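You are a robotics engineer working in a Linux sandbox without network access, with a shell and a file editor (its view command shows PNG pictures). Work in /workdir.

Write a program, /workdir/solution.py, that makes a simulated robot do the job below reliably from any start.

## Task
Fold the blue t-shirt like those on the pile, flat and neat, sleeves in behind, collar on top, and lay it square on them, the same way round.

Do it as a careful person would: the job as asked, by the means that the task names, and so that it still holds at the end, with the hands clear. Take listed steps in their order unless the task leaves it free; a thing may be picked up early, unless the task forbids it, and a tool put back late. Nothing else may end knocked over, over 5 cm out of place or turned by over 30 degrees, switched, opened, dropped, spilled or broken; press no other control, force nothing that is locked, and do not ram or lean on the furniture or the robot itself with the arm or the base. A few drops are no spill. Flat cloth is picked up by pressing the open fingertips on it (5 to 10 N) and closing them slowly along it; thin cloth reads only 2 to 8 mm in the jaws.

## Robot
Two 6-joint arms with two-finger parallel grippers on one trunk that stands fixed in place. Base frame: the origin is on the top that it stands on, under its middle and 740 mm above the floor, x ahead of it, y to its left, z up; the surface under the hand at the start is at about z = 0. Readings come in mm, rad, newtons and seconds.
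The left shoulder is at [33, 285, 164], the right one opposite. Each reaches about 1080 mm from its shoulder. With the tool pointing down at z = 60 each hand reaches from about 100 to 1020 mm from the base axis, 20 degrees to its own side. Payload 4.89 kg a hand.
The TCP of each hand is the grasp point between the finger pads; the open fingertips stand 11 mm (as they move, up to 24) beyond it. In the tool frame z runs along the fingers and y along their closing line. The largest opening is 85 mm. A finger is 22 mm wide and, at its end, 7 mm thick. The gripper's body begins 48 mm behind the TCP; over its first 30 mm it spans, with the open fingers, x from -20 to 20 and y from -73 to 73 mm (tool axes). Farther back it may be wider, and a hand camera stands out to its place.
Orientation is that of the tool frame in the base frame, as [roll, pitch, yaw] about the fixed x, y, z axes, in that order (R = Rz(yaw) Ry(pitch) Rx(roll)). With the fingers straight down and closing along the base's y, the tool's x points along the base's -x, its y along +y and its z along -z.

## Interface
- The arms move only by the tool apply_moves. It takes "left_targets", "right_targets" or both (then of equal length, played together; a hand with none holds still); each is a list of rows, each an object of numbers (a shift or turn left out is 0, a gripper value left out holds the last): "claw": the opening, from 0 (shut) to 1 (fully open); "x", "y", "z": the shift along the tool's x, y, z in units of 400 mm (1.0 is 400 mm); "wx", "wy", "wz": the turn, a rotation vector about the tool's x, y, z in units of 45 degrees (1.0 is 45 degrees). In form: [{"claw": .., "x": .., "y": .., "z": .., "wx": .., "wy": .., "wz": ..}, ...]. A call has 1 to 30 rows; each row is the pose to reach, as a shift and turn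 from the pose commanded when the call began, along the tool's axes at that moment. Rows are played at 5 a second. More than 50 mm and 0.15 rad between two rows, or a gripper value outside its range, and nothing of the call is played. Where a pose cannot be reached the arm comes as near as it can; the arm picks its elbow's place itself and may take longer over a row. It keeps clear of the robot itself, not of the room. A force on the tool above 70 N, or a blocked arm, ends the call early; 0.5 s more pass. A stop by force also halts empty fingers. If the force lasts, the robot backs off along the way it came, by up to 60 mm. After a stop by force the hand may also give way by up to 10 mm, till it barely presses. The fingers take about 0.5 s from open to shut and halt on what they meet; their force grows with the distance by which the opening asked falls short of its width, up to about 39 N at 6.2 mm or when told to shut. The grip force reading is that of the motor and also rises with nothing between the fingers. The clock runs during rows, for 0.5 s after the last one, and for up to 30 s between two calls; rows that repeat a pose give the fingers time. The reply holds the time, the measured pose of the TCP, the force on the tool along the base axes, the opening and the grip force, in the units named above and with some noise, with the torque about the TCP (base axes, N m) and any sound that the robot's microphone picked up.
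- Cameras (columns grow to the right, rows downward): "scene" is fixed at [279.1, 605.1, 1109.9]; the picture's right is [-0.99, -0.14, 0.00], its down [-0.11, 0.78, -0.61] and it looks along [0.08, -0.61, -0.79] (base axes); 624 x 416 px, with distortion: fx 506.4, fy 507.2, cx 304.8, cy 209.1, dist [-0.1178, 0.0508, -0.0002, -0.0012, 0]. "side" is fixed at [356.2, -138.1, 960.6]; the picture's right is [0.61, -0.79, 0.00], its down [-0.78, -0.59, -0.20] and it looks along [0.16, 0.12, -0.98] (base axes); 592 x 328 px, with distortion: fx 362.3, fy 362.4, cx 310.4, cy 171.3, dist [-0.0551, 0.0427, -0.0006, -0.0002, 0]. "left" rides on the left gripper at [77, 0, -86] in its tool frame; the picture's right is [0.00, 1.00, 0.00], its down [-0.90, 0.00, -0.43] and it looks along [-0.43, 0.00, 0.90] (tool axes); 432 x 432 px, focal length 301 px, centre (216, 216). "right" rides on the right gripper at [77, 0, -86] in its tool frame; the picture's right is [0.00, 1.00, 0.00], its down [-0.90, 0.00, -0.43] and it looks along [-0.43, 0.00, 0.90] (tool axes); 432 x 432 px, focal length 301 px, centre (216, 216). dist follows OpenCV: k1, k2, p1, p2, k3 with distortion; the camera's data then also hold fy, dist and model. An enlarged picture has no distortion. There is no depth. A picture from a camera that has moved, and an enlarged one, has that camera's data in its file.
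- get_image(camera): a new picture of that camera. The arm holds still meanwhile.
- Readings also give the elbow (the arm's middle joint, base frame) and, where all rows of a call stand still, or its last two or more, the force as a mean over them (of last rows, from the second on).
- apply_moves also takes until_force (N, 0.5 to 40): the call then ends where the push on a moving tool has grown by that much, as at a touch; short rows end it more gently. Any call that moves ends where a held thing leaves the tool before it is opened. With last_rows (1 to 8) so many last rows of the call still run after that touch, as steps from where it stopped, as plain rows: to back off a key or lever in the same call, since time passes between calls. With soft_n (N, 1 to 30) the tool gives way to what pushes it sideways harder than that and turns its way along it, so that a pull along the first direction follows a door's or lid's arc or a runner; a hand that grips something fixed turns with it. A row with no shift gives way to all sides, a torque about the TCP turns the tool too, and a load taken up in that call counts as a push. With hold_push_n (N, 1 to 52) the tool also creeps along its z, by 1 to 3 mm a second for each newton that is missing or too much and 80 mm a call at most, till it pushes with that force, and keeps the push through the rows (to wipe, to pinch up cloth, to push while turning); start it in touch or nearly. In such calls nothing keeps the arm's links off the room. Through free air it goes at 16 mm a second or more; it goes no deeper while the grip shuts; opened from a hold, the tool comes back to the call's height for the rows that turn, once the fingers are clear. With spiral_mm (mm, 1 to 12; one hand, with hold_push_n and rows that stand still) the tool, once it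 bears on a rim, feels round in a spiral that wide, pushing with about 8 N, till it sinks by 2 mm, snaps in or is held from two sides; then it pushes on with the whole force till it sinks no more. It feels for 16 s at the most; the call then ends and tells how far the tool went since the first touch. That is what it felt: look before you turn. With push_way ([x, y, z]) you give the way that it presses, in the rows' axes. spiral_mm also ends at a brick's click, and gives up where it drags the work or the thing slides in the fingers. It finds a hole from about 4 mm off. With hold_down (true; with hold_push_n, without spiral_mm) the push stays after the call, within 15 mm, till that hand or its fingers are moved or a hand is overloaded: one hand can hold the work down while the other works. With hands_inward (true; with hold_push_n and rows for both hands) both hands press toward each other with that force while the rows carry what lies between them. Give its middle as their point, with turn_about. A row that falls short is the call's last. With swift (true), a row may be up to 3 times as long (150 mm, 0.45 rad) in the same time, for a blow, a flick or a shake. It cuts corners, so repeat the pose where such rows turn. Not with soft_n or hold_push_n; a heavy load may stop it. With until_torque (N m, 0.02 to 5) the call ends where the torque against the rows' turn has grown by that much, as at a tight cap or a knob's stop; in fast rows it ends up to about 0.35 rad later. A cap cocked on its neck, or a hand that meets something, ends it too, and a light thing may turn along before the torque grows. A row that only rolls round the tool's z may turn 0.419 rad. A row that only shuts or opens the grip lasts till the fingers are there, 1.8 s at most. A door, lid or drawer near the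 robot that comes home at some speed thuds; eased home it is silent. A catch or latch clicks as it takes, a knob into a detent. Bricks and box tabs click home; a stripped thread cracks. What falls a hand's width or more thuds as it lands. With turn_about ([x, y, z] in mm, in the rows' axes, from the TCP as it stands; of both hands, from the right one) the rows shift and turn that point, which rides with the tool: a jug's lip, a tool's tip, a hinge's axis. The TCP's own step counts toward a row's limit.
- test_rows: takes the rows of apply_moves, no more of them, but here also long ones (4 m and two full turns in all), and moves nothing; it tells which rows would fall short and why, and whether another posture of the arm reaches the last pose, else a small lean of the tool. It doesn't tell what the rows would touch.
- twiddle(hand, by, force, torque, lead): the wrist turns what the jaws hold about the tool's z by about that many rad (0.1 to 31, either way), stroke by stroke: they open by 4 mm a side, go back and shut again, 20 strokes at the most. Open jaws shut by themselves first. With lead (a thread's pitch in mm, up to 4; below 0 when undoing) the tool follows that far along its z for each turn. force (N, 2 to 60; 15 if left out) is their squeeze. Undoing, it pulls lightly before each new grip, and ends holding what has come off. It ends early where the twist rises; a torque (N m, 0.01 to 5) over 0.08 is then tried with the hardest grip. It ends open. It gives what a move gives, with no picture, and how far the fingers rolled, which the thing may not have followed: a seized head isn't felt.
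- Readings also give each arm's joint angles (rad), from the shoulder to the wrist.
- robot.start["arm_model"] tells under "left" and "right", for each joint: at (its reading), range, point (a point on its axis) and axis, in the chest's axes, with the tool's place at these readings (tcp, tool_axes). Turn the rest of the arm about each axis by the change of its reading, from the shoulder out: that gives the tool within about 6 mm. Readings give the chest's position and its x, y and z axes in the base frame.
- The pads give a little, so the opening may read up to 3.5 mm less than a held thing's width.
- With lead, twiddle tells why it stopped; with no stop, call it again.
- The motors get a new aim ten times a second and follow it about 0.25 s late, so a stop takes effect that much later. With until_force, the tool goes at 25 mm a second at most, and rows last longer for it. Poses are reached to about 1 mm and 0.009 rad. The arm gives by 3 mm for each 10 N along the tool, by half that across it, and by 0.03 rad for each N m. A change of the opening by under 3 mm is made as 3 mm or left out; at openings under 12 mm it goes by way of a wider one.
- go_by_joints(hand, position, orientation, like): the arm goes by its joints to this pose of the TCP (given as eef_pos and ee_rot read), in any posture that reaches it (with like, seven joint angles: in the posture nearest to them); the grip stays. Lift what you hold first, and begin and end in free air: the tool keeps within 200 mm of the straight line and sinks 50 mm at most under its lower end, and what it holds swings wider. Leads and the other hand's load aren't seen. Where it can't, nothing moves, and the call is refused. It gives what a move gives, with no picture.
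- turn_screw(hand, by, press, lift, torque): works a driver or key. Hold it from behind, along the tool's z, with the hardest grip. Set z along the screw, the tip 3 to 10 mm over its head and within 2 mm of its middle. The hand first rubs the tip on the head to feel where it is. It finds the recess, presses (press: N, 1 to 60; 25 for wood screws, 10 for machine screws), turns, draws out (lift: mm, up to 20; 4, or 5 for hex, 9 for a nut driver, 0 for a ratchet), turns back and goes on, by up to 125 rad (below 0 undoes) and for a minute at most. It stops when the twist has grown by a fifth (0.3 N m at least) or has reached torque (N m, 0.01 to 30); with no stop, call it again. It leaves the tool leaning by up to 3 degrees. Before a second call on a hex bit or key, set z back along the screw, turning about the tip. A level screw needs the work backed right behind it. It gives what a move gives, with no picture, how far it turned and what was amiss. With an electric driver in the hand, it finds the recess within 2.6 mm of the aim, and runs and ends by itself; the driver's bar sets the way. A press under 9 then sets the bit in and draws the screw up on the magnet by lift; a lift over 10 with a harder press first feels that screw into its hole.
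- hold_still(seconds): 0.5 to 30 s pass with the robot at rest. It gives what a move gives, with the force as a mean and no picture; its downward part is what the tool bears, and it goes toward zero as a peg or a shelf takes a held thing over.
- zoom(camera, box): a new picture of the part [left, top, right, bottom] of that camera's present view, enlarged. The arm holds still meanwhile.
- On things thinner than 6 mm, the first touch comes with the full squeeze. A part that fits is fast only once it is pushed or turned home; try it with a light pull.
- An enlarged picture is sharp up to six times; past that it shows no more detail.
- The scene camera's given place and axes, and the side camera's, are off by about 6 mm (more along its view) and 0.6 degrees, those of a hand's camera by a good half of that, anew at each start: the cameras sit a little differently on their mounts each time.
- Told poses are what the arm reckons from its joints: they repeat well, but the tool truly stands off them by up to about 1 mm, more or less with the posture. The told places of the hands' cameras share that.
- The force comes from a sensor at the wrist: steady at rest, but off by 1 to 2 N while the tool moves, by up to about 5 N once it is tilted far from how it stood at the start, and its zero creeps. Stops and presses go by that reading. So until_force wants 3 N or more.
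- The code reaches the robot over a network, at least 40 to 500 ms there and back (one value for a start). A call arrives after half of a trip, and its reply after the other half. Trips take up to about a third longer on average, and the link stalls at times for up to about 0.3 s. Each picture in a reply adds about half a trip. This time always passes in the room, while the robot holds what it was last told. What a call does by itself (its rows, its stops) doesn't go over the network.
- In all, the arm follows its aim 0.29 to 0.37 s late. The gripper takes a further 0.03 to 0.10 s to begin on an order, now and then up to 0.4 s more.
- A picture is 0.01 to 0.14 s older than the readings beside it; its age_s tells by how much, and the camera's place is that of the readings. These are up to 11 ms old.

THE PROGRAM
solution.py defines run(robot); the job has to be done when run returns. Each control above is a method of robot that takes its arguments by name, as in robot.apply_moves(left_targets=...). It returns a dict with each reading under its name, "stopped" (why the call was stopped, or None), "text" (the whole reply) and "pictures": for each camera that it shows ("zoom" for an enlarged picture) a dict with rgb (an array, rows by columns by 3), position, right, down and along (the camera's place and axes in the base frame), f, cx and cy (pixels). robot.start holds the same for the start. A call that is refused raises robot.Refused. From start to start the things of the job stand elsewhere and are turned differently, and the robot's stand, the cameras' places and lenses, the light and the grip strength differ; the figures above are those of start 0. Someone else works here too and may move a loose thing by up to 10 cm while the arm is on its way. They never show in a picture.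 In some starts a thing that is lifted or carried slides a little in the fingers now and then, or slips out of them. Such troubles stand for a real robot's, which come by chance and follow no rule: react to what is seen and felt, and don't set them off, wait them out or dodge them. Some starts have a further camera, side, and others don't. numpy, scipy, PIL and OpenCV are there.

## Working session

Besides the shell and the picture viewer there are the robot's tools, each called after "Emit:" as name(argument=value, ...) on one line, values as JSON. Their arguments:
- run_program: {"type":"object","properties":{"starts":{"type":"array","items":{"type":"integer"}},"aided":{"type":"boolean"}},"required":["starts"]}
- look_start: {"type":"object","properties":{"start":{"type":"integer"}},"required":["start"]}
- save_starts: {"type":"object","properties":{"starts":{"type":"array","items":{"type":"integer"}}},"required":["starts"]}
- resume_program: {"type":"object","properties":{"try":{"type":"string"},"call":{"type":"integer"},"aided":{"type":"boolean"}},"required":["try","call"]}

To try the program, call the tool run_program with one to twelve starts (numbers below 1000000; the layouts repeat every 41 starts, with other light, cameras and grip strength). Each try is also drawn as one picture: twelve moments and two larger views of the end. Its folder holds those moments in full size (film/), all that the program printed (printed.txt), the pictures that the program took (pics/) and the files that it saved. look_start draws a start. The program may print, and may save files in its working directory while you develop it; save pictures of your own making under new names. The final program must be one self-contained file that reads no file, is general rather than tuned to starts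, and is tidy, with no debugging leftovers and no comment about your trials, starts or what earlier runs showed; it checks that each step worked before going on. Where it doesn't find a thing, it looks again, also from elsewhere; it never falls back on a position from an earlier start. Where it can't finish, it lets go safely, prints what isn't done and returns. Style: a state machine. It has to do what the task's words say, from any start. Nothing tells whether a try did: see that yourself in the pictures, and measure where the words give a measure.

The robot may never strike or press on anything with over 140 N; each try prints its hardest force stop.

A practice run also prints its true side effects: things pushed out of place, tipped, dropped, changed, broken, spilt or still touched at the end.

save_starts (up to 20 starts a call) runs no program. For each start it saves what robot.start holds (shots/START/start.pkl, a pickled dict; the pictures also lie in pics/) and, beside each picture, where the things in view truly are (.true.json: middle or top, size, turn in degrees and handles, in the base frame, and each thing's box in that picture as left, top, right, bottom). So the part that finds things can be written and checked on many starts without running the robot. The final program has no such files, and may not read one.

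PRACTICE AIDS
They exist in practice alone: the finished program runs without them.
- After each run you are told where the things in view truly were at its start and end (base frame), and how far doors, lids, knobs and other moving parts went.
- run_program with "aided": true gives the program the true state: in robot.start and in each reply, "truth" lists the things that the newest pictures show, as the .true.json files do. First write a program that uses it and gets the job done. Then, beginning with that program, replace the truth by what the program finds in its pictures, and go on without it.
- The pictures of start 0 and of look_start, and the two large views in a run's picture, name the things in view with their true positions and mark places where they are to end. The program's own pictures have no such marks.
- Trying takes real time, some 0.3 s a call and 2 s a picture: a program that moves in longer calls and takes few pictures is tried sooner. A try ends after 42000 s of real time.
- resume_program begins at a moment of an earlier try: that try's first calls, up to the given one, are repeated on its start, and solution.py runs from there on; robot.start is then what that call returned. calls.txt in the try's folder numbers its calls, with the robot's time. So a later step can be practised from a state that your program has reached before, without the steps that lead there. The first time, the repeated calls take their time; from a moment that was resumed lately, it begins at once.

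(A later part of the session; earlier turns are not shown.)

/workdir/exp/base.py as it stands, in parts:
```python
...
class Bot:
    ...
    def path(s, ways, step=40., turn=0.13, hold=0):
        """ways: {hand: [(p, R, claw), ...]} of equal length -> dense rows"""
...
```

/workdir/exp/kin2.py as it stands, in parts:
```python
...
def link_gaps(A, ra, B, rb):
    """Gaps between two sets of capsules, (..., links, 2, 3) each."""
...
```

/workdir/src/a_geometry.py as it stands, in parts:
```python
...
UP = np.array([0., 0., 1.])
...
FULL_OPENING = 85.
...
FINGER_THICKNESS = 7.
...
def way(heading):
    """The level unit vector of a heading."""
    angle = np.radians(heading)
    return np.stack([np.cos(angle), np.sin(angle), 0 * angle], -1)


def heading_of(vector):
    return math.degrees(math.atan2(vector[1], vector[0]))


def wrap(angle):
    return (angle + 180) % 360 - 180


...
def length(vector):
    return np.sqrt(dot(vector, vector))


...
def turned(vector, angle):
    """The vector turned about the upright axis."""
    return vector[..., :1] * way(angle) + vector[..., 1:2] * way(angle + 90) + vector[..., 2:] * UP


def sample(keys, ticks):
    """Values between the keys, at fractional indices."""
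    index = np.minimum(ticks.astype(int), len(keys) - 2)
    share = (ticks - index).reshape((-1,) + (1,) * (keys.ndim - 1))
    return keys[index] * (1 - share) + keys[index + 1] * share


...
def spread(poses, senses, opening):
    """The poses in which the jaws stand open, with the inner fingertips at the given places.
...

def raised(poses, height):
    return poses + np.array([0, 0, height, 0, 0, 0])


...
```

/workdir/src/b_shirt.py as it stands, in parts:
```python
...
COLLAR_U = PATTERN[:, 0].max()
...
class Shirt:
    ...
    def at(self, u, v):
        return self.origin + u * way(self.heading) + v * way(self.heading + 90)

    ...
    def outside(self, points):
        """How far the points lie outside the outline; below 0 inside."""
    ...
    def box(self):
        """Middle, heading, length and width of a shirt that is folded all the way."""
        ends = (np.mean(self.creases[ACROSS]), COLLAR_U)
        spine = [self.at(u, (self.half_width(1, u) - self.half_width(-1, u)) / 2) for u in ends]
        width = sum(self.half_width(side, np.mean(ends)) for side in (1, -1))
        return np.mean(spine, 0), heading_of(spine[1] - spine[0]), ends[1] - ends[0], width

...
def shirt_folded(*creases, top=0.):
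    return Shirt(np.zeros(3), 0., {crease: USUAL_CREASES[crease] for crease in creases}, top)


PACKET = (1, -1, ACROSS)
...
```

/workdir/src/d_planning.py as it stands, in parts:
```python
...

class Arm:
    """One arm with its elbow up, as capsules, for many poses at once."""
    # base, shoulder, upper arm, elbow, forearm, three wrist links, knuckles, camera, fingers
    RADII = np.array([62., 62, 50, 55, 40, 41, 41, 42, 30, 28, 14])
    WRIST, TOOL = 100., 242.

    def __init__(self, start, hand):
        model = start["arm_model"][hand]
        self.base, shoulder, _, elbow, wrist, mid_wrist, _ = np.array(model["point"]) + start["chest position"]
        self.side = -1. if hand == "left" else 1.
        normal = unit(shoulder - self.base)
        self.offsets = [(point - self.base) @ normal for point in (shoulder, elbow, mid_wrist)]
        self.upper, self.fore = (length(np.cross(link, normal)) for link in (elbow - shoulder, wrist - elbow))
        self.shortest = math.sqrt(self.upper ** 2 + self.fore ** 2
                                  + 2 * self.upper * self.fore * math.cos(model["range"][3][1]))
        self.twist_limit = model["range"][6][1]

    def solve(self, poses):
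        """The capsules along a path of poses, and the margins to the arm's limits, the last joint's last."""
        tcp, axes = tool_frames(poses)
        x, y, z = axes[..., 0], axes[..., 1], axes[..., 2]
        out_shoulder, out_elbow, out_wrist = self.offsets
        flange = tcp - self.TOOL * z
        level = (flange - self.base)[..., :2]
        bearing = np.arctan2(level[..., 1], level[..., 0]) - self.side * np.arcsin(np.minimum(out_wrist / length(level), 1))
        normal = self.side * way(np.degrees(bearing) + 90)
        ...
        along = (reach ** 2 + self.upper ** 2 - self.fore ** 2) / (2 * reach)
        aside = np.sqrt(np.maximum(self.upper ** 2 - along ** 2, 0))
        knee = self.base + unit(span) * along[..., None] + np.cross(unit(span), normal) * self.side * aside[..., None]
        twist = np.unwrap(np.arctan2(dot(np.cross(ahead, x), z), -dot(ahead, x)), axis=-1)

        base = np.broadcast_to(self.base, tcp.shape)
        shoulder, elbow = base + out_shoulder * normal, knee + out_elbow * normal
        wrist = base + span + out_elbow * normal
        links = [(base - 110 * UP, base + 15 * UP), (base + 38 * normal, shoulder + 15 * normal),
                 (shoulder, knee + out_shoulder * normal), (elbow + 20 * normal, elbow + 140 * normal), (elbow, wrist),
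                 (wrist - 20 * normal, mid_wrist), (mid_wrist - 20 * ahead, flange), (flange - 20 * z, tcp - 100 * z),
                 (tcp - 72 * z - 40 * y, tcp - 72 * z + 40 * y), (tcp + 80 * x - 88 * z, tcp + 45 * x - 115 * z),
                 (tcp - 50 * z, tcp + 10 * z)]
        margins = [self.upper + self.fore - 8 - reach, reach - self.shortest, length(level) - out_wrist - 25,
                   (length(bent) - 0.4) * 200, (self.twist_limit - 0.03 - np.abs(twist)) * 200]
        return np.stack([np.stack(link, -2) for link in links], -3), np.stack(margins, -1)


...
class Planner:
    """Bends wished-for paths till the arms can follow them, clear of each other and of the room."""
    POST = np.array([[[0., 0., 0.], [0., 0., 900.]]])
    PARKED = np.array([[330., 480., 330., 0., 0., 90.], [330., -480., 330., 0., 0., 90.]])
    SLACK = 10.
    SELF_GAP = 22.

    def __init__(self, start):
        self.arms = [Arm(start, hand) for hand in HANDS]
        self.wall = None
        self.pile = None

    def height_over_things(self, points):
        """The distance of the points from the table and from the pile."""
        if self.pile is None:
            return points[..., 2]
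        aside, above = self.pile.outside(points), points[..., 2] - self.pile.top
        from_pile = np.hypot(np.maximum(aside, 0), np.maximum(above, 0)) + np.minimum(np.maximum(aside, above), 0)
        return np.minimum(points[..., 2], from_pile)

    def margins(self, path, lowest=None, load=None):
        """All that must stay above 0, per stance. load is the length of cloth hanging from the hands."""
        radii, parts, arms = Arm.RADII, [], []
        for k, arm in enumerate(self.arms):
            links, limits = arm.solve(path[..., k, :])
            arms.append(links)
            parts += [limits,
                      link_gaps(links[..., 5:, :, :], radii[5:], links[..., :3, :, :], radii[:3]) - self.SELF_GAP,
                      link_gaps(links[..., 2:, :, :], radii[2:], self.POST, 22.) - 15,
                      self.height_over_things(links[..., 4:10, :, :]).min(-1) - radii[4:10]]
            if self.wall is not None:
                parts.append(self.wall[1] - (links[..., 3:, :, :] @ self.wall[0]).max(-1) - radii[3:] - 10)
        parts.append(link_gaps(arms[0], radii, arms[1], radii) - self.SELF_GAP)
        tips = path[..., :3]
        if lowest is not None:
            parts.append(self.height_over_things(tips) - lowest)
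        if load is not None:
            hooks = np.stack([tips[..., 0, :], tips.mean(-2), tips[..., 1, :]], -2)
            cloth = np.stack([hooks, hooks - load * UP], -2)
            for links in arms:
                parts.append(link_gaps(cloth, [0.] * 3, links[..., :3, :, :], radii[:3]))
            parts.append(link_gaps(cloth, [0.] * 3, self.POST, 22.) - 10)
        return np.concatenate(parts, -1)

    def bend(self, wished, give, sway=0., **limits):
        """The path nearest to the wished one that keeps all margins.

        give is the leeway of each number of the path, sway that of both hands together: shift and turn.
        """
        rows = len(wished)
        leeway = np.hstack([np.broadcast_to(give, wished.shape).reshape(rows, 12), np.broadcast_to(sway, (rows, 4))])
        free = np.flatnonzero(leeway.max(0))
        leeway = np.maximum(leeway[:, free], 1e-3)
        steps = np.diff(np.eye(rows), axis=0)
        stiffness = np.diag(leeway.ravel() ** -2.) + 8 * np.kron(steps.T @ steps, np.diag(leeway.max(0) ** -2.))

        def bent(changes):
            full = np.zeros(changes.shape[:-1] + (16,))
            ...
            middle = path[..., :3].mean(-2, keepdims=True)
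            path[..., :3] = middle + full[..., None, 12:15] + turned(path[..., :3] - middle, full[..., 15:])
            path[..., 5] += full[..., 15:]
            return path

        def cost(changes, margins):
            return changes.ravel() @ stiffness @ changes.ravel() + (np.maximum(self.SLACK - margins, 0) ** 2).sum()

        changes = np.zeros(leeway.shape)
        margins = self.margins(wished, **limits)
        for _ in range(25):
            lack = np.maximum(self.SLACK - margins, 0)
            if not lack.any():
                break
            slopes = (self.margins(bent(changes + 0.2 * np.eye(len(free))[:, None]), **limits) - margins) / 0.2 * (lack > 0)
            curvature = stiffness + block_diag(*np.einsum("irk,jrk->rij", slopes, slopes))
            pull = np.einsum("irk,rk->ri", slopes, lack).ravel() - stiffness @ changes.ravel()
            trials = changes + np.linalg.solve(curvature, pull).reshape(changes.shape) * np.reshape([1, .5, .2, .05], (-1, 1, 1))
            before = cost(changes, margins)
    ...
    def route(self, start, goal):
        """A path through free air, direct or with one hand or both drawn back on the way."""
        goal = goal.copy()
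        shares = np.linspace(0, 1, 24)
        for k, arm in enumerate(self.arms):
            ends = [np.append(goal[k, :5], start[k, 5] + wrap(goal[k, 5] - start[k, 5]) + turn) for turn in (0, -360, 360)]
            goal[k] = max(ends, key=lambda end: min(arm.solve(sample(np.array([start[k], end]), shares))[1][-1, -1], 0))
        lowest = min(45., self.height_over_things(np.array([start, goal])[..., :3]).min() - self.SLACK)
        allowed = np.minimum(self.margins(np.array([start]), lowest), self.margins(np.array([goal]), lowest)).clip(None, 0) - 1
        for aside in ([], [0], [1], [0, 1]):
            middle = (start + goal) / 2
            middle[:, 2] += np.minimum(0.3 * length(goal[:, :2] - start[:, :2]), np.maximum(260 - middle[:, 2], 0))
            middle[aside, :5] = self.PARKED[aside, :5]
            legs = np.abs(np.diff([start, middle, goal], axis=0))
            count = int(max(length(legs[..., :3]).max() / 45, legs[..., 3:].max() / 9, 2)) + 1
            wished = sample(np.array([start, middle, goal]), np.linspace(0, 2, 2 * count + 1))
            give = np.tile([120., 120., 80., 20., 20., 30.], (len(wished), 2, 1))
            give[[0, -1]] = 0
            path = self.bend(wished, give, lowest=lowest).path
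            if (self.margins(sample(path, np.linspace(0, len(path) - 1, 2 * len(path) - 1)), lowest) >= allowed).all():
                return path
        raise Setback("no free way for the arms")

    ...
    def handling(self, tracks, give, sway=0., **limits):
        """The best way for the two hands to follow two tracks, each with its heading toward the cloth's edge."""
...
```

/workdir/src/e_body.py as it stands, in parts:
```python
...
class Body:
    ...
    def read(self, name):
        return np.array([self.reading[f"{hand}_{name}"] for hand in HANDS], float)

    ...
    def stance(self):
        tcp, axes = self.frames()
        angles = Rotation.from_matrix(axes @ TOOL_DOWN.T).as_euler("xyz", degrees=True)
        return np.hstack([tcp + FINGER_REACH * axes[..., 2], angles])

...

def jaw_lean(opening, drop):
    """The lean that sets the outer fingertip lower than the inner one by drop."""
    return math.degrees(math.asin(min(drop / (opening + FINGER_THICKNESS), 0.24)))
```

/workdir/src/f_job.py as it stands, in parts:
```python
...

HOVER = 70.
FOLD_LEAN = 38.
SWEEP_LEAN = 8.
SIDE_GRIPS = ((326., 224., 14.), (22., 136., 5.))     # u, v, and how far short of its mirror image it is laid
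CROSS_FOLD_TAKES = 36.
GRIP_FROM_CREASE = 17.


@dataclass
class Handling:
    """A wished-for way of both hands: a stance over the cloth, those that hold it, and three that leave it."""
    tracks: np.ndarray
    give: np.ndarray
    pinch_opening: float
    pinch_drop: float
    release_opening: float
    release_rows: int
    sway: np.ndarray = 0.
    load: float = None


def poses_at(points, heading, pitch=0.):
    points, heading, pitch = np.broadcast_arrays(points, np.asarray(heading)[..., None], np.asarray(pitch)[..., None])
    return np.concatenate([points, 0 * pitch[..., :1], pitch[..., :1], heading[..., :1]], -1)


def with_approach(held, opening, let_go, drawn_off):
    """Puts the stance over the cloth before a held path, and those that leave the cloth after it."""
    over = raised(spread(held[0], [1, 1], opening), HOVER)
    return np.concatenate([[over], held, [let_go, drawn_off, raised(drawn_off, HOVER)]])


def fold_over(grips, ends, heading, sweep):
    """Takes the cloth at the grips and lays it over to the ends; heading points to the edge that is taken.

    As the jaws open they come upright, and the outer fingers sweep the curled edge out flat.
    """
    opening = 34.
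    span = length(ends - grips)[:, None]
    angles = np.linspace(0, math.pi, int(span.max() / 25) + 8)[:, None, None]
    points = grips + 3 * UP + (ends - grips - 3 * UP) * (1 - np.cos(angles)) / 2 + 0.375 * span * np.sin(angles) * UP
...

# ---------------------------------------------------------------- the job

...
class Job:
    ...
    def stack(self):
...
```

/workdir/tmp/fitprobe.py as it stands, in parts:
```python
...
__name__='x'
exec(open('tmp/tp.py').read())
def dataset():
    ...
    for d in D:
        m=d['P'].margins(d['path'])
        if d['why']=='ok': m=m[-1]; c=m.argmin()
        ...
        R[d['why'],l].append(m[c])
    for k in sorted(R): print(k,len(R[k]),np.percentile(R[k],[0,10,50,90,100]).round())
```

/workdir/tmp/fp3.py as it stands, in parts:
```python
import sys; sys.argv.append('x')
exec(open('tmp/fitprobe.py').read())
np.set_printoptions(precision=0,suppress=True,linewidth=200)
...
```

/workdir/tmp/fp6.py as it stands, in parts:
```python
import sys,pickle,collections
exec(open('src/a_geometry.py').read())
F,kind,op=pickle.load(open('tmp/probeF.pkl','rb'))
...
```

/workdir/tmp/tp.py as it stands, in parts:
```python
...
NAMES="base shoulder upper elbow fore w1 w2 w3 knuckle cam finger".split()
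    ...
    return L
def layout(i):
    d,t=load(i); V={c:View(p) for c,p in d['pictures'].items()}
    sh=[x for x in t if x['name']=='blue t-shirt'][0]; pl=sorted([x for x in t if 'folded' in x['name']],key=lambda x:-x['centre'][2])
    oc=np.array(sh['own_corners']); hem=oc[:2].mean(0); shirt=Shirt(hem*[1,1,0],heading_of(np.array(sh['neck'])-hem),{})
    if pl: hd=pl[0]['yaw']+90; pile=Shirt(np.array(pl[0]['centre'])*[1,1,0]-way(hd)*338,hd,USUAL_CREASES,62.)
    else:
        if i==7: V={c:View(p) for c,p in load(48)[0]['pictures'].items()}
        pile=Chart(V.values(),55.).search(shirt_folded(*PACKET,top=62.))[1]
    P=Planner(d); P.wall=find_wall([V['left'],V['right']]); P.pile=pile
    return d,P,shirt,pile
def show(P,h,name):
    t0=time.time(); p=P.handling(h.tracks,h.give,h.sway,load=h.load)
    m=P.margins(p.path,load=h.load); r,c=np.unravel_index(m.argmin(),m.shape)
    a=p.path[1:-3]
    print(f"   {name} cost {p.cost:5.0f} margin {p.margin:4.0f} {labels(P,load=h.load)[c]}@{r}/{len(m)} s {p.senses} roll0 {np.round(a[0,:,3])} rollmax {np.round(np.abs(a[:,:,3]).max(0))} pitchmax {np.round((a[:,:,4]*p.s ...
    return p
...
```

```bash
cd /workdir && cp -r src tmp/src_019 && python3 - <<'E'
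import re
s=open('src/d_planning.py').read()
a=s.index('class Arm:'); b=s.index('    def __init__(self, start, hand):')
s=s[:a]+'''class Arm:
    """One arm with its elbow up, as capsules, for many poses at once."""
    # Base, shoulder, upper arm, elbow, forearm, three wrist links, knuckles, camera and two fingers,
    # and the wider berth that the robot gives its own large links.
    RADII = np.array([60., 60, 50, 55, 40, 40, 39, 39, 16, 16, 10, 10])
    BERTHS = RADII + [16, 28, 12, 27, 26, 26, 0, 0, 0, 0, 0, 0]
    WRIST, TOOL = 100., 242.

'''+s[b:]
s=s.replace('def solve(self, poses):','def solve(self, poses, opening=FULL_OPENING):')
a=s.index('        links = [(base - 110'); b=s.index('        return np.stack([np.stack(link')
s=s[:a]+'''        jaw = np.reshape(opening, (-1, 1)) * y
        knuckle = 50 * y + 0.2 * jaw
        links = [(base - 110 * UP, base + 25 * UP), (base + 38 * normal, base + 147 * normal),
                 (shoulder, knee + out_shoulder * normal), (elbow + 20 * normal, elbow + 150 * normal), (elbow, wrist),
                 (wrist, mid_wrist - 34 * normal), (mid_wrist - 28 * ahead, flange), (flange - 32 * z, tcp - 110 * z),
                 (tcp - 63 * z - knuckle, tcp - 63 * z + knuckle), (tcp + 82 * x - 100 * z, tcp - 45 * x - 123 * z)]
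        links += [(tcp - 45 * z + sign * 0.8 * knuckle, tcp + 14 * z + sign * jaw / 2) for sign in (1, -1)]
        margins = [self.upper + self.fore - 8 - reach, reach - self.shortest - 40, length(level) - out_wrist - 25,
                   (length(bent) - 0.4) * 200, (self.twist_limit - 0.03 - np.abs(twist)) * 200]
'''+s[b:]
s=s.replace('''    POST = np.array([[[0., 0., 0.], [0., 0., 900.]]])
''','''    MAST = np.array([[(-3., 0, 80), (-210, 0, 900)], [(-70, 0, 78), (48, 0, 78)], [(0, 0, 0), (0, 0, 20)]]), [31., 32., 45.]
''').replace('''    SELF_GAP = 22.
''','''    WALL_GAP = 35.
''').replace('''        self.pile = None

    def height''','''        self.pile = None
        self.caution = 3.

    def height''')
a=s.index('    def margins('); b=s.index('    def bend(')
s=s[:a]+'''    def margins(self, path, opening=FULL_OPENING, lowest=None, load=None):
        """All that must stay above 0, per stance. load is the length of cloth hanging from the hands."""
        radii, berths, own, room, arms = Arm.RADII, Arm.BERTHS, [], [], []
        for k, arm in enumerate(self.arms):
            links, limits = arm.solve(path[..., k, :], opening)
            arms.append(links)
            own += [limits, link_gaps(links[..., 5:, :, :], radii[5:], links[..., :3, :, :], radii[:3] + 28),
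                    link_gaps(links[..., 2:, :, :], radii[2:], *self.MAST)]
            room.append(self.height_over_things(links[..., 4:10, :, :]).min(-1) - radii[4:10] - 10)
            if self.wall is not None:
                room.append(self.wall[1] - (links[..., 3:, :, :] @ self.wall[0]).max(-1) - radii[3:] - self.WALL_GAP)
        own.append(link_gaps(arms[0], berths, arms[1], berths))
        tips = path[..., :3]
        if lowest is not None:
            room.append(self.height_over_things(tips) - lowest)
        if load is not None:
            hooks = np.stack([tips[..., 0, :], tips.mean(-2), tips[..., 1, :]], -2)
            cloth = np.stack([hooks, hooks - load * UP], -2), [25.] * 3
            room += [link_gaps(*cloth, links[..., :3, :, :], radii[:3]) for links in arms] + [link_gaps(*cloth, *self.MAST)]
        return np.concatenate([np.concatenate(own, -1) - self.caution] + room, -1)

'''+s[b:]
s=s.replace("self.margins(np.array([start]), lowest), self.margins(np.array([goal]), lowest)","self.margins(np.array([start]), lowest=lowest), self.margins(np.array([goal]), lowest=lowest)").replace("2 * len(path) - 1)), lowest)","2 * len(path) - 1)), lowest=lowest)")
open('src/d_planning.py','w').write(s)
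s=open('tmp/tp.py').read()
a=s.index('NAMES='); b=s.index('def layout')
s=s[:a]+'''NAMES="base shoulder upper elbow fore w1 w2 w3 knuckle cam f1 f2".split()
def labels(P,lowest=None,load=None):
    L=[];R=[];M=('post','plate','foot')
    for h in 'LR':
        L+=[h+x for x in('far','near','axis','sing','twist')]+[f'{h}self:{a}-{b}' for a in NAMES[5:] for b in NAMES[:3]]+[f'{h}post:{a}-{b}' for a in NAMES[2:] for b in M]
        R+=[f'{h}floor:{a}' for a in NAMES[4:10]]
        if P.wall is not None: R+=[f'{h}wall:{a}' for a in NAMES[3:]]
    L+=[f'pair:{a}-{b}' for a in NAMES for b in NAMES]
    if lowest is not None: R+=['Llow','Rlow']
    if load is not None: R+=[f'load{i}-{h}{b}' for h in 'LR' for i in range(3) for b in NAMES[:3]]+[f'load{i}-{b}' for i in range(3) for b in M]
    return L+R
'''+s[b:]
open('tmp/tp.py','w').write(s)
s=open('tmp/fitprobe.py').read().replace("m=d['P'].margins(d['path'])","m=d['P'].margins(d['path'],d['open'])").replace("print(k,len(R[k]),np.percentile(R[k],[0,10,50,90,100]).round())","print(k[0][:2],k[1],len(R[k]),np.percentile(R[k],[0,50,100]).round(),end=' | ') if k[0]!='ok' or min(R[k])<-8 else None")
open('tmp/fitprobe.py','w').write(s)
E
python3 tmp/fitprobe.py
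```

```text
jo near 1 [92. 92. 92.] | jo sing 1 [10. 10. 10.] | jo twist 1 [94. 94. 94.] | jo far 302 [-17. -13. -10.] | jo near 1 [7. 7. 7.] | jo sing 1 [-63. -63. -63.] | jo sing 1 [-27. -27. -27.] | jo twist 79 [-51. -11.  -7.] | ok far 43 [-10.  30. 107.] | ok floor:knuckle 22 [-48.  51. 100.] | ok floor:w2 3 [-64.  36.  84.] | ok floor:w3 1 [-8. -8. -8.] | ok near 3 [-10.  -6.  -5.] | ok pair:base-cam 4 [-9.  3. 71.] | ok pair:cam-cam 22 [-20.   2. 115.] | ok pair:cam-f1 4 [-27.  -3.   4.] | ok pair:cam-knuckle 17 [-20.  37. 103.] | ok pair:cam-w3 29 [-56.  12.  89.] | ok pair:elbow-elbow 2 [-14.  -9.  -5.] | ok pair:f1-f2 1 [-16. -16. -16.] | ok pair:f1-knuckle 8 [-23.  -9.  11.] | ok pair:knuckle-knuckle 21 [-33.   6.  30.] | ok pair:knuckle-w3 40 [-40.  -5.  39.] | ok post:cam-post 12 [-11.  11.  68.] | ok post:f2-plate 2 [-11.   3.  16.] | ok post:knuckle-post 8 [-17.  -2.  65.] | ok post:w3-post 3 [-11.  11.  35.] | ok self:cam-shoulder 16 [-13.  78.  95.] | ok sing 32 [-78. 104. 117.] | th axis 12 [-30. -27. -26.] | th sing 1 [-69. -69. -69.] | th far 1 [-6. -6. -6.] | th pair:base-f1 1 [-4. -4. -4.] | th pair:base-knuckle 4 [-9. -9. -1.] | th pair:cam-cam 74 [-34. -18.  -0.] | th pair:cam-f1 5 [-24. -20.   6.] | th pair:cam-f2 2 [-17. -16. -16.] | th pair:cam-fore 7 [-13.  -3.   1.] | th pair:cam-knuckle 27 [-33. -15.  -1.] | th pair:cam-shoulder 7 [-10.   2.  15.] | th pair:cam-upper 4 [-5.  7. 12.] | th pair:cam-w1 5 [-15.   0.   6.] | th pair:cam-w2 16 [-13.  -6.   1.] | th pair:cam-w3 193 [-41. -14.   7.] | th pair:elbow-elbow 20 [-30. -12.   8.] | th pair:elbow-knuckle 2 [-6. -5. -4.] | th pair:elbow-w3 11 [-21.  -6.  11.] | th pair:f2-shoulder 6 [-11.  -8.  -2.] | th pair:fore-w1 1 [-10. -10. -10.] | th pair:fore-w2 57 [-9. -2.  2.] | th pair:fore-w3 54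 [-27.  -0.   6.] | th pair:knuckle-knuckle 1 [-11. -11. -11.] | th pair:knuckle-shoulder 4 [-13. -10.  -8.] | th pair:knuckle-w1 1 [-11. -11. -11.] | th pair:knuckle-w3 11 [-47. -13.  -2.] | th pair:shoulder-w2 1 [8. 8. 8.] | th pair:upper-w2 2 [-15.  -7.   1.] | th pair:upper-w3 10 [-22. -15. -12.] | th pair:w1-w2 42 [-8. -2.  2.] | th pair:w1-w3 20 [-7. -0.  4.] | th pair:w2-w3 375 [-7. -1.  5.] | th pair:w3-w3 54 [-6. -1.  2.] | th post:cam-post 11 [-8. -4. -2.] | th post:elbow-post 18 [-14. -10.  11.] | th post:f1-plate 3 [-20. -16. -13.] | th post:f1-post 2 [-4. -3. -3.] | th post:f2-post 2 [-3. -2. -1.] | th post:fore-post 2 [-2. -0.  2.] | th post:knuckle-post 7 [-17. -11.  -0.] | th post:w1-post 1 [-1. -1. -1.] | th post:w2-post 24 [-20.  -7.  91.] | th post:w3-post 7 [-11.  -6.  -2.] | th self:cam-shoulder 70 [-16.  -6.  -0.] | th self:f1-shoulder 24 [-14.  -4.   1.] | th self:f2-shoulder 4 [-6. -2. -1.] | th self:f2-upper 1 [-9. -9. -9.] | th self:knuckle-shoulder 49 [-18.  -7.   4.] | th self:w1-base 9 [-1.  2.  4.] | th self:w2-shoulder 1 [-4. -4. -4.] | th self:w2-upper 81 [-11.  -5.   2.] | 
```

```bash
cd /workdir && python3 - <<'E'
s=open('src/f_job.py').read()
a=s.index('HOVER = 70.'); b=s.index('# ---------------------------------------------------------------- the job')
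s=s[:a]+'''HOVER = 70.
FOLD_LEAN = 38.
SWEEP_LEAN = 8.
SWEEP = 60.
SIDE_GRIPS = ((326., 224., 24.), (22., 136., 2.))     # u, v, and how far short of its mirror image it is laid
CROSS_FOLD_TAKES = 36.
GRIP_FROM_CREASE = 17.
GRIP_FROM_END = 41.


@dataclass
class Handling:
    """A wished-for way of both hands: two stances that come to the cloth, those that hold it, three that leave it.

    Past the held stance of index crest, the cloth would rather fall forward than back.
    """
    tracks: np.ndarray
    give: np.ndarray
    pinch_opening: float
    pinch_drop: float
    release_opening: float
    release_rows: int
    crest: int
    sway: np.ndarray = 0.
    load: float = None

    def openings(self):
        return np.repeat([self.pinch_opening, 0., self.release_opening], [2, len(self.tracks) - 5, 3])


def poses_at(points, heading, pitch=0.):
    points, heading, pitch = np.broadcast_arrays(points, np.asarray(heading)[..., None], np.asarray(pitch)[..., None])
    return np.concatenate([points, 0 * pitch[..., :1], pitch[..., :1], heading[..., :1]], -1)


def with_approach(held, opening, drop, let_go, drawn_off):
    """Puts the stances that come to the cloth before a held path, and those that leave the cloth after it."""
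    down = open_jaws(held[0], np.ones(2), opening, drop)
    return np.concatenate([[raised(down, HOVER), down], held, [let_go, drawn_off, raised(drawn_off, HOVER)]])


def fold_over(grips, ends, heading, pile):
    """Takes the cloth at the grips and lays it over to the ends; heading points to the edge that is taken.

    As the jaws open they come upright, and the outer fingers sweep the curled edge out flat, short of the pile.
    """
    opening = 34.
    span = length(ends - grips)[:, None]
    angles = np.linspace(0, math.pi, int(span.max() / 25) + 8)[:, None, None]
    points = grips + 3 * UP + (ends - grips - 3 * UP) * (1 - np.cos(angles)) / 2 + 0.375 * span * np.sin(angles) * UP
    held = poses_at(points, heading, -FOLD_LEAN * angles[..., 0] / math.pi)
    let_go = spread(poses_at(ends + 4 * UP + 6 * way(heading), heading, -SWEEP_LEAN), [-1, -1], opening)
    sweep = SWEEP
    while sweep > 0 and pile.outside(let_go[:, :3] - sweep * way(heading)).min() < opening / 2 + 45:
        sweep -= 5
    tracks = with_approach(held, opening, 0., let_go, let_go - np.append(sweep * way(heading), [0, 0, 0]))
    give = np.tile([0., 0., 0., 9., 6., 4.], (len(tracks), 2, 1))
    give[:3, :, 4] = 0
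    give[-3:-1, :, 4] = 2
    give[-1, :, :3] = 15
    return Handling(tracks, give, opening, 0., opening, 5, len(held) // 2)


def side_fold(shirt, side, pile):
    half_width = pile.box()[3] / 2 + 1
    grips = np.array([shirt.at(u, side * v) for u, v, _ in SIDE_GRIPS])
    ends = np.array([shirt.at(u, side * (2 * half_width - v + short)) for u, v, short in SIDE_GRIPS])
    return fold_over(grips, ends + np.outer([14. + 6 * len(shirt.creases), 12.], UP), shirt.heading + 90 * side, pile)


def cross_fold(shirt, top_length, pile):
    grip_u = 403.
    end_u = 2 * (COLLAR_U - top_length) - grip_u - CROSS_FOLD_TAKES
    half = np.mean([shirt.half_width(side, grip_u) for side in (1, -1)]) - GRIP_FROM_CREASE
    grips, ends = (np.array([shirt.at(u, (shirt.half_width(1, u) - shirt.half_width(-1, u)) / 2 + side * half)
                             for side in (1, -1)]) for u in (grip_u, end_u))
    return fold_over(grips, ends + 22 * UP, heading_of(grips[0] - ends[0]), pile)


def stacking(packet, edge, pile):
    """Takes the folded shirt by its collar end, hangs it over the pile and lays it down, folded end first."""
    pinch_opening, drop, release_opening = 46., 6., 60.
    middle, heading, size, width = packet.box()
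    pile_middle, pile_heading, _, _ = pile.box()
    ahead, goal_ahead = way(heading), way(pile_heading)
    inner = (edge - middle) @ ahead - GRIP_FROM_END
    hang = inner + size / 2
    grips = middle + inner * ahead + np.outer([1, -1], way(heading + 90)) * (width / 2 - GRIP_FROM_CREASE)

    start = grips.mean(0)
    quarter = np.linspace(0, math.pi / 2, 8)[:, None]
    lift = start - 60 * ahead * (1 - np.cos(quarter)) + (3 + hang * np.sin(quarter)) * UP
    foot = pile_middle - size / 2 * goal_ahead
    high = (pile.top + hang + 35) * UP
    turn = wrap(pile_heading - heading)
    stops = np.array([lift[-1], lift[-1] * (1, 1, 0) + high, pile_middle + high, foot - 10 * goal_ahead + high])
    count = int(max(length(stops[2] - stops[1]) / 40, abs(turn) / 7, 2)) + 1
    ticks = np.concatenate([[1 / 3, 2 / 3], np.linspace(1, 2, count + 1), [2 + 1 / 3, 2 + 2 / 3, 3]])
    quarter = np.linspace(0, math.pi / 2, 12)[:, None]
    lay = (foot + hang * goal_ahead * (0.25 * (1 - np.cos(quarter)) + 0.75 * np.sin(quarter))
           + (pile.top + 14 + (hang - 19) * (0.75 * np.cos(quarter) + 0.25 * (1 - np.sin(quarter)))) * UP)

    centres = np.vstack([lift, sample(stops, ticks), lay])
    turns = turn * np.concatenate([np.zeros(len(lift)), np.clip(ticks - 1, 0, 1), np.ones(len(lay))])
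    pitches = np.full(len(centres), jaw_lean(0, drop))
    pitches[-len(lay):] = np.linspace(pitches[0], 0, len(lay))
    points = centres[:, None] + turned(grips - start, turns[:, None])
    held = poses_at(points, (heading + turns)[:, None], pitches[:, None])
    let_go = spread(held[-1], [1, 1], release_opening)
    tracks = with_approach(held, pinch_opening, drop, let_go, raised(let_go, 25.))

    give = np.tile([0., 0., 0., 9., 14., 4.], (len(tracks), 2, 1))
    give[:3, :, 4] = 0
    give[-6:-2, :, 4] = 4
    sway = np.zeros((len(tracks), 4))
    sway[2 + len(lift):-3 - len(lay)] = 50, 50, 8, 15
    sway[-4 - len(lay):-5] = 5, 5, 0, 1
    return Handling(tracks, give, pinch_opening, drop, release_opening, 3, len(held) - len(lay), sway, hang)


'''+s[b:]
open('src/f_job.py','w').write(s)
s=open('src/e_body.py').read()
a=s.index('def jaw_lean')
s=s[:a].rstrip()+'\n\n'
open('src/e_body.py','w').write(s)
s=open('src/a_geometry.py').read()
s=s.replace('''def raised(poses''','''def jaw_lean(opening, drop):
    """The lean that sets the outer fingertip lower than the inner one by drop."""
    return math.degrees(math.asin(min(drop / (opening + FINGER_THICKNESS), 0.24)))


def open_jaws(grips, senses, opening, drop):
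    """The poses from which the jaws shut into these grips, the outer fingertips lower by drop."""
    leaning = grips.copy()
    leaning[:, 4] += senses * (jaw_lean(opening, drop) - jaw_lean(0, drop))
    return spread(leaning, senses, opening)


def raised(poses''')
open('src/a_geometry.py','w').write(s)
s=open('tmp/tp.py').read()
a=s.index('def show(')
s=s[:a]+'''def show(P,h,name,always=False):
    t0=time.time(); p=P.handling(h.tracks,h.give,h.sway,opening=h.openings(),load=h.load)
    m=P.margins(p.path,h.openings(),load=h.load); r,c=np.unravel_index(m.argmin(),m.shape)
    a=p.path[2:-3]; I=lambda v:np.round(v).astype(int).tolist()
    sw=length(h.tracks[-2,0,:3]-h.tracks[-3,0,:3])
    if always or p.cost>250 or p.margin<3 or (sw<40 and name!='stack'): print(f"   {name} cost {p.cost:4.0f} m {p.margin:3.0f} {labels(P,load=h.load)[c]}@{r}/{len(m)} s{I(p.senses)} r0{I(a[0,:,3])} rmax{I(np.abs(a[:,:,3]).max(0))} pmax{I((a[:,:,4]*p.senses).max(0))} end r{I(a[-1,:,3])} p{I(a[-1,:,4]*p.senses)} sweep {sw:.0f} {time.time()-t0:.0f}s",flush=True)
    return p
def steps(shirt,pile):
    sides=sorted((1,-1),key=lambda s:-length(shirt.at(200,100*s)))
    strip=replace(shirt,creases={1:(94,94),-1:(94,94)})
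    packet=replace(shirt_folded(*PACKET),heading=shirt.heading+180,origin=shirt.at(2*(COLLAR_U-215)-25,0),creases={1:(94,94),-1:(94,94),0:(235,235)})
    return dict(far=side_fold(shirt,sides[0],pile),near=side_fold(shirt,sides[1],pile),cross=cross_fold(strip,215,pile),stack=stacking(packet,packet.at(440,0),pile))
if __name__=='__main__':
  for i in ([int(a) for a in sys.argv[1:]] or range(41)):
    d,P,shirt,pile=layout(i); print(i,np.round(shirt.middle()[:2]),round(shirt.heading),'pile',np.round(pile.middle()[:2]),round(wrap(pile.heading)),'gap',round(min(pile.outside(shirt.at(0,v)[None])[0] for v in (-78,0,78))))
    for n,h in steps(shirt,pile).items(): show(P,h,n)
'''
open('tmp/tp.py','w').write(s)
E
export OMP_NUM_THREADS=1; (python3 tmp/tp.py $(seq 0 20) > tmp/tpa.txt 2>&1 &  python3 tmp/tp.py $(seq 21 40) > tmp/tpb.txt 2>&1; wait); cat tmp/tpa.txt tmp/tpb.txt
```

```text
0 [446.  19.] 88 pile [ 325. -409.] -2 gap 111
1 [396.  35.] 101 pile [ 411. -403.] -28 gap 59
   cross cost   28 m   9 Rfloor:knuckle@23/27 s[-1, 1] r0[-5, -5] rmax[6, 14] pmax[0, 0] end r[-6, 14] p[-37, -36] sweep 20 1s
2 [388. -26.] 100 pile [ 297. -460.] -24 gap 108
3 [375.  48.] 102 pile [ 401. -420.] -30 gap 77
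4 [368.  16.] 84 pile [ 388. -455.] -15 gap 120
5 [412.  -6.] 91 pile [ 345. -485.] 13 gap 135
6 [395.  33.] 82 pile [ 414. -398.] 31 gap 60
   cross cost   71 m   8 Rfloor:knuckle@23/27 s[1, -1] r0[0, 0] rmax[15, 4] pmax[0, 0] end r[-15, 2] p[-38, -25] sweep 20 1s
7 [320.  25.] 65 pile [ -84. -214.] -70 gap 151
   stack cost  277 m   6 pair:w2-w3@2/41 s[1, -1] r0[17, -18] rmax[17, 19] pmax[14, 15] end r[-15, 14] p[-8, -13] sweep 25 1s
8 [419.  45.] 82 pile [ 354. -406.] -18 gap 119
9 [421.  25.] 91 pile [ 380. -385.] -18 gap 69
   cross cost   72 m   8 Rfloor:knuckle@23/27 s[1, 1] r0[7, -6] rmax[7, 6] pmax[0, 0] end r[4, 3] p[-38, -25] sweep 30 1s
10 [435.  -2.] 86 pile [ 304. -422.] 5 gap 88
   stack cost 7346 m  -6 Rtwist@42/46 s[1, 1] r0[10, -4] rmax[49, 59] pmax[45, 25] end r[-22, -55] p[-34, -27] sweep 25 4s
11 [315.  49.] 141 pile [ 562. -310.] 62 gap 86
   far cost  436 m   4 Lwall:knuckle@1/22 s[-1, 1] r0[10, 0] rmax[23, 0] pmax[0, 0] end r[23, 0] p[-32, -38] sweep 60 0s
12 [378.  10.] 92 pile [ 346. -403.] 13 gap 79
13 [379.  47.] 97 pile [ 333. -403.] 12 gap 110
14 [391.  41.] 81 pile [ 358. -447.] -17 gap 147
15 [312.  14.] 137 pile [ 425. -415.] 20 gap 110
16 [369.  34.] 87 pile [ 372. -436.] 14 gap 122
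17 [395.  10.] 102 pile [ 404. -443.] -17 gap 100
18 [388. -34.] 86 pile [ 353. -437.] -26 gap 45
   cross cost  146 m   7 Rfloor:knuckle@23/27 s[-1, 1] r0[-6, -6] rmax[6, 6] pmax[0, 0] end r[0, -1] p[-34, -15] sweep 5 1s
19 [345. -23.] 43 pile [ -44. -198.] -60 gap 92
   far cost  268 m   7 Lwall:knuckle@1/22 s[1, -1] r0[30, 0] rmax[30, 0] pmax[0, 0] end r[0, 0] p[-38, -38] sweep 60 0s
   near cost  267 m   5 Rpost:knuckle-plate@1/22 s[1, 1] r0[0, -16] rmax[0, 17] pmax[0, 0] end r[0, 0] p[-38, -38] sweep 60 1s
20 [417.  23.] 92 pile [ 389. -408.] 16 gap 92
21 [353.  34.] 100 pile [ 402. -435.] 27 gap 122
22 [517. -36.] 85 pile [ 323. -412.] -10 gap 77
   far cost  360 m   7 Lwall:knuckle@1/22 s[1, -1] r0[36, 0] rmax[36, 0] pmax[0, 0] end r[0, 0] p[-38, -38] sweep 60 0s
   cross cost   99 m   8 Rfloor:knuckle@23/27 s[1, 1] r0[6, -6] rmax[10, 8] pmax[0, 0] end r[-10, -8] p[-29, -25] sweep 35 1s
23 [336.   1.] 141 pile [ 442. -472.] 68 gap 149
24 [334. -14.] 94 pile [ 315. -390.] -28 gap 14
   cross cost  151 m   6 Rfloor:knuckle@23/27 s[-1, 1] r0[-4, -5] rmax[4, 5] pmax[0, 0] end r[0, 1] p[-38, -15] sweep 0 1s
   stack cost 1102 m -13 Rfloor:knuckle@2/40 s[1, -1] r0[0, 1] rmax[2, 7] pmax[20, 19] end r[0, 0] p[0, 0] sweep 25 3s
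25 [298.  51.] 61 pile [ -84. -214.] -60 gap 134
   stack cost  332 m   6 Lpost:w2-post@31/41 s[1, -1] r0[-1, -1] rmax[16, 24] pmax[14, 20] end r[-16, 18] p[-5, -16] sweep 25 1s
26 [431.  -5.] 85 pile [ 398. -437.] 23 gap 87
27 [349. -11.] 94 pile [ 297. -427.] 0 gap 90
   stack cost 1972 m   2 pair:w1-w2@19/44 s[1, -1] r0[-2, 21] rmax[35, 33] pmax[35, 23] end r[-19, 33] p[3, -21] sweep 25 1s
28 [301.  67.] 147 pile [ 538. -311.] 69 gap 71
29 [381.  22.] 91 pile [ 383. -406.] -5 gap 99
30 [383.  28.] 87 pile [ 375. -409.] 19 gap 76
   cross cost   16 m  10 pair:w3-w2@14/27 s[1, 1] r0[-3, 1] rmax[7, 7] pmax[0, 0] end r[-6, 6] p[-38, -38] sweep 40 1s
31 [350.  50.] 93 pile [ 346. -412.] 19 gap 109
32 [305. 156.] 97 pile [ 140. -214.] -10 gap 59
   cross cost  185 m   9 Lself:cam-shoulder@1/27 s[1, -1] r0[29, -27] rmax[29, 27] pmax[0, 0] end r[6, 2] p[-28, -44] sweep 20 1s
33 [354.  48.] 97 pile [ 346. -398.] -33 gap 60
   cross cost   26 m   9 Rfloor:knuckle@23/27 s[-1, 1] r0[-5, -7] rmax[6, 13] pmax[0, 0] end r[-6, 13] p[-37, -36] sweep 20 1s
34 [467.   2.] 106 pile [ 352. -429.] 13 gap 74
35 [374.  20.] 85 pile [ 320. -408.] 8 gap 83
36 [412.  35.] 87 pile [ 356. -414.] -25 gap 97
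37 [413.  50.] 84 pile [ 297. -426.] 2 gap 143
   stack cost 1955 m   2 pair:w2-w3@44/45 s[-1, -1] r0[-6, 5] rmax[38, 35] pmax[59, 68] end r[20, 34] p[7, -17] sweep 25 2s
38 [366.  27.] 90 pile [ 344. -431.] 9 gap 119
39 [435.  68.] 96 pile [ 312. -364.] -32 gap 110
40 [394.  14.] 90 pile [ 406. -456.] -4 gap 143
```

```bash
cd /workdir && cat > tmp/opts.py <<'E'
import sys
ARGS=sys.argv[1:]
__name__='x'
exec(open('tmp/tp.py').read())
d,P,shirt,pile=layout(int(ARGS[0])); h=steps(shirt,pile)[ARGS[1]]; lab=labels(P,load=h.load)
for order,senses in itertools.product(([0,1],[1,0]),itertools.product((1,-1),repeat=2)):
    w=h.tracks[:,order].copy(); s=np.array(senses); w[...,4]*=s; w[...,5]+=90-90*s
    m=P.margins(w,h.openings(),load=h.load); o=np.argsort(m.min(0))[:5]
    p=P.bend(w,h.give,h.sway,opening=h.openings(),load=h.load)
    print(order,senses,[(lab[k],int(m[:,k].min()),int(m[:,k].argmin())) for k in o],round(p.cost),round(p.margin))
p=show(P,h,'x',True); m=P.margins(p.path,h.openings(),load=h.load)
for r in range(0,len(m),2): print(r,p.path[r].round().astype(int).tolist(),[(lab[k],int(m[r,k])) for k in np.argsort(m[r])[:3] if m[r,k]<10.5])
E
python3 tmp/opts.py 27 stack
```

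```text
[0, 1] (1, 1) [('Rtwist', -570, 28), ('load0-Rshoulder', -80, 29), ('load0-Rupper', -73, 28), ('pair:f2-shoulder', -36, 30), ('pair:f1-shoulder', -36, 30)] 35688 -73
[0, 1] (1, -1) [('load0-Rshoulder', -80, 29), ('load0-Rupper', -73, 28), ('pair:f2-shoulder', -36, 30), ('pair:f1-shoulder', -36, 30), ('load1-Rshoulder', -31, 28)] 8806 -49
[0, 1] (-1, 1) [('Rtwist', -570, 28), ('load0-Rshoulder', -80, 29), ('load0-Rupper', -73, 28), ('pair:f2-shoulder', -36, 30), ('pair:f1-shoulder', -36, 30)] 155148 -70
[0, 1] (-1, -1) [('load0-Rshoulder', -80, 29), ('load0-Rupper', -73, 28), ('pair:f2-shoulder', -36, 30), ('pair:f1-shoulder', -36, 30), ('load1-Rshoulder', -31, 28)] 8423 -48
[1, 0] (1, 1) [('Rtwist', -416, 28), ('Lfar', -131, 25), ('pair:w1-w1', -126, 20), ('pair:w3-w1', -106, 19), ('pair:w2-w1', -104, 22)] 150152 -100
[1, 0] (1, -1) [('Lfar', -131, 25), ('pair:w1-w1', -126, 20), ('pair:w3-w1', -106, 19), ('pair:w2-w1', -104, 22), ('pair:w1-w3', -103, 22)] 1972 2
[1, 0] (-1, 1) [('Rtwist', -416, 28), ('Lfar', -131, 25), ('pair:w1-w1', -126, 20), ('pair:w3-w1', -106, 19), ('pair:w2-w1', -104, 22)] 186473 -84
[1, 0] (-1, -1) [('Lfar', -131, 25), ('pair:w1-w1', -126, 20), ('pair:w3-w1', -106, 19), ('pair:w2-w1', -104, 22), ('pair:w1-w3', -103, 22)] 3590 -2
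   x cost 1972 m   2 pair:w1-w2@19/44 s[1, -1] r0[-2, 21] rmax[35, 33] pmax[35, 23] end r[-19, 33] p[3, -21] sweep 25 1s
0 [[287, -215, 67, -9, 7, -83], [441, -203, 67, 22, -7, 96]] [('pair:cam-cam', 9), ('pair:w3-w2', 9)]
2 [[285, -193, 3, -2, 14, -84], [439, -181, 3, 21, -14, 96]] [('pair:cam-cam', 9)]
4 [[285, -187, 74, 6, 13, -85], [439, -175, 74, 16, -15, 96]] [('pair:cam-cam', 9)]
6 [[284, -170, 131, 10, 19, -86], [437, -158, 131, 11, -10, 95]] [('pair:cam-cam', 8)]
8 [[282, -146, 163, 10, 19, -87], [435, -134, 163, 8, -7, 94]] [('pair:w1-w2', 7), ('pair:cam-cam', 8), ('pair:fore-w2', 8)]
10 [[283, -123, 198, 9, 20, -91], [437, -123, 198, 5, -4, 89]] [('pair:w1-w2', 9), ('pair:cam-cam', 9)]
12 [[288, -111, 261, 7, 22, -97], [441, -126, 261, 3, -3, 83]] [('pair:w1-w2', 9), ('pair:w3-w2', 9), ('pair:w2-w2', 9)]
14 [[285, -146, 261, 9, 20, -96], [438, -159, 261, 2, -4, 83]] [('pair:cam-cam', 9), ('pair:w3-w2', 9), ('pair:w1-w2', 9)]
16 [[274, -178, 261, 15, 19, -92], [428, -180, 261, 1, -6, 87]] [('pair:w3-fore', 9), ('pair:w1-w2', 9), ('pair:cam-cam', 9)]
18 [[237, -179, 260, 22, 13, -81], [389, -159, 260, -6, -8, 96]] [('pair:w1-w2', 5), ('pair:fore-w2', 6), ('pair:w3-w2', 9)]
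20 [[241, -286, 259, -7, 35, -24], [324, -157, 259, -5, 9, 148]] [('pair:w2-w1', 7), ('pair:w2-fore', 7), ('Lfar', 9)]
22 [[270, -361, 259, -11, 26, 1], [291, -208, 259, 15, 10, 175]] [('pair:w2-w3', 4), ('pair:w2-w1', 7), ('pair:w2-fore', 8)]
24 [[305, -388, 258, -8, 8, -8], [339, -238, 258, 10, 27, 169]] [('pair:w2-w1', 9), ('pair:w2-w3', 9), ('Lfar', 9)]
26 [[280, -436, 258, -10, -5, -14], [323, -288, 258, 10, 40, 165]] [('Lfar', 8), ('pair:w2-w3', 8), ('pair:w2-w1', 9)]
28 [[188, -493, 261, -18, -5, 0], [191, -339, 261, 20, 53, 179]] [('pair:w2-fore', 7), ('pair:w2-w1', 7), ('pair:w1-fore', 8)]
30 [[211, -500, 215, -16, -7, 1], [212, -346, 215, 24, 45, 179]] [('pair:w2-w1', 7), ('pair:w2-fore', 7), ('pair:w1-w1', 9)]
32 [[243, -501, 196, -15, -13, 0], [244, -347, 196, 24, 42, 179]] [('pair:w2-fore', 9), ('pair:w2-w1', 9), ('Lpost:elbow-post', 9)]
34 [[279, -500, 171, -15, -10, 0], [279, -346, 171, 25, 37, 180]] [('Rnear', 9), ('Lfar', 9), ('pair:w2-w3', 9)]
36 [[309, -501, 141, -16, -6, 0], [310, -347, 141, 28, 31, 181]] [('Lfar', 9), ('pair:w2-w1', 9), ('pair:w2-w3', 9)]
38 [[333, -499, 108, -17, 2, 1], [331, -345, 108, 31, 22, 185]] [('pair:w2-w1', 7), ('Lfar', 9), ('pair:w2-w3', 9)]
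40 [[353, -504, 76, -19, 3, 0], [352, -350, 76, 33, 21, 185]] [('pair:w2-w1', 8), ('Lfar', 8), ('pair:w2-w3', 9)]
42 [[382, -504, 96, -18, -9, 0], [383, -350, 96, 33, 34, 184]] [('pair:w2-w1', 8), ('Lfar', 9), ('Rnear', 9)]
```

```bash
cd /workdir && python3 - <<'E'
s=open('src/d_planning.py').read()
s=s.replace("def bend(self, wished, give, sway=0., **limits):","def bend(self, wished, give, sway=0., lean=(0., 0.), **limits):")
s=s.replace('''shift and turn.
        """''','''shift and turn.
        The search begins with the hands rolled and pitched by lean.
        """''')
s=s.replace('''        changes = np.zeros(leeway.shape)
        margins = self.margins(wished, **limits)
''','''        first = np.zeros((2, 6))
        first[:, 3:5] = lean
        changes = np.append(first, np.zeros(4))[free] * (leeway > 1)
        margins = self.margins(bent(changes), **limits)
''')
open('src/d_planning.py','w').write(s)
E
cat > tmp/opts2.py <<'E'
import sys
ARGS=sys.argv[1:]
__name__='x'
exec(open('tmp/tp.py').read())
d,P,shirt,pile=layout(int(ARGS[0])); h=steps(shirt,pile)[ARGS[1]]; lab=labels(P,load=h.load); R=[]
for order,senses in itertools.product(([0,1],[1,0]),itertools.product((1,-1),repeat=2)):
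    w=h.tracks[:,order].copy(); s=np.array(senses); w[...,4]*=s; w[...,5]+=90-90*s
    m=P.margins(w,h.openings(),load=h.load)
    if m.min()<-300: continue
    out=[]
    for lean in ((0,0),(0,40),(30,40),(-30,40),(30,0),(-30,0),(0,-30)):
        p=P.bend(w,h.give,h.sway,np.outer(s,lean),opening=h.openings(),load=h.load); out.append((round(p.cost),round(p.margin))); R.append((p.cost,len(R),p,order,senses))
    print(order,senses,out)
_,_,p,o,s=min(R); print(o,s); m=P.margins(p.path,h.openings(),load=h.load)
if len(ARGS)>2:
  for r in range(0,len(m),3): print(r,p.path[r].round().astype(int).tolist(),[(lab[k],int(m[r,k])) for k in np.argsort(m[r])[:3] if m[r,k]<10.5])
E
export OMP_NUM_THREADS=1; python3 tmp/opts2.py 27 stack v & python3 tmp/opts2.py 10 stack > tmp/o2.txt; wait; cat tmp/o2.txt
```

```text
[0, 1] (1, -1) [(8806, -49), (108, 8), (967, 6), (96, 9), (10153, -49), (105, 8), (49487, -69)]
[0, 1] (-1, -1) [(8423, -48), (116, 9), (937, 6), (108, 9), (9828, -49), (121, 8), (62785, -64)]
[1, 0] (1, -1) [(1972, 2), (10017, -20), (64217, -95), (11205, -31), (324261, -195), (6871, -32), (1732, 4)]
[1, 0] (-1, -1) [(3590, -2), (307780, -108), (8685, -40), (977, 6), (58889, -81), (927, 4), (996, 7)]
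[0, 1] (1, -1)
0 [[441, -203, 67, 0, 7, -86], [287, -215, 67, 0, -7, 94]] []
3 [[439, -179, 39, 0, 14, -86], [285, -191, 39, 0, -14, 94]] []
6 [[437, -158, 131, 0, 14, -86], [284, -170, 131, 0, -14, 94]] []
9 [[434, -121, 167, 0, 14, -86], [281, -133, 167, 0, -14, 94]] []
12 [[434, -121, 261, 0, 14, -86], [281, -133, 261, 0, -14, 94]] []
15 [[414, -165, 261, 0, 14, -66], [274, -228, 261, 0, -14, 114]] []
18 [[386, -212, 261, 0, 14, -46], [275, -319, 261, 0, -15, 134]] []
21 [[352, -266, 261, -1, 15, -26], [283, -404, 261, 1, -16, 154]] []
24 [[315, -328, 261, -3, 16, -6], [298, -481, 261, 4, -21, 174]] []
27 [[232, -351, 261, -8, 20, 1], [233, -505, 261, 11, -35, 181]] [('pair:w3-w2', 9), ('pair:w2-w2', 10)]
30 [[212, -350, 215, -9, 22, 1], [212, -504, 215, 12, -36, 181]] [('load0-Rshoulder', 9), ('pair:w3-w2', 10)]
33 [[261, -350, 184, -3, 12, 0], [261, -504, 184, 4, -17, 180]] []
36 [[311, -350, 141, -1, 6, 0], [311, -504, 141, 1, -7, 180]] []
39 [[345, -350, 92, 0, 1, 0], [345, -504, 92, 1, -1, 180]] []
42 [[382, -350, 96, 0, 0, 0], [382, -504, 96, 0, 0, 180]] []
[0, 1] (1, -1) [(7911, -49), (92, 9), (83, 9), (76, 9), (8971, -49), (76, 9), (53696, -54)]
[0, 1] (-1, -1) [(7627, -48), (120, 8), (103, 9), (105, 9), (8600, -49), (109, 9), (181508, -95)]
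[1, 0] (1, -1) [(13046, -55), (420931, -202), (118143, -184), (2470, 6), (242418, -119), (8487, -32), (1423, 5)]
[1, 0] (-1, -1) [(26985, -54), (19006, -58), (1697, 2), (1987, -1), (136990, -87), (4220, 4), (878, 6)]
[0, 1] (1, -1)
```

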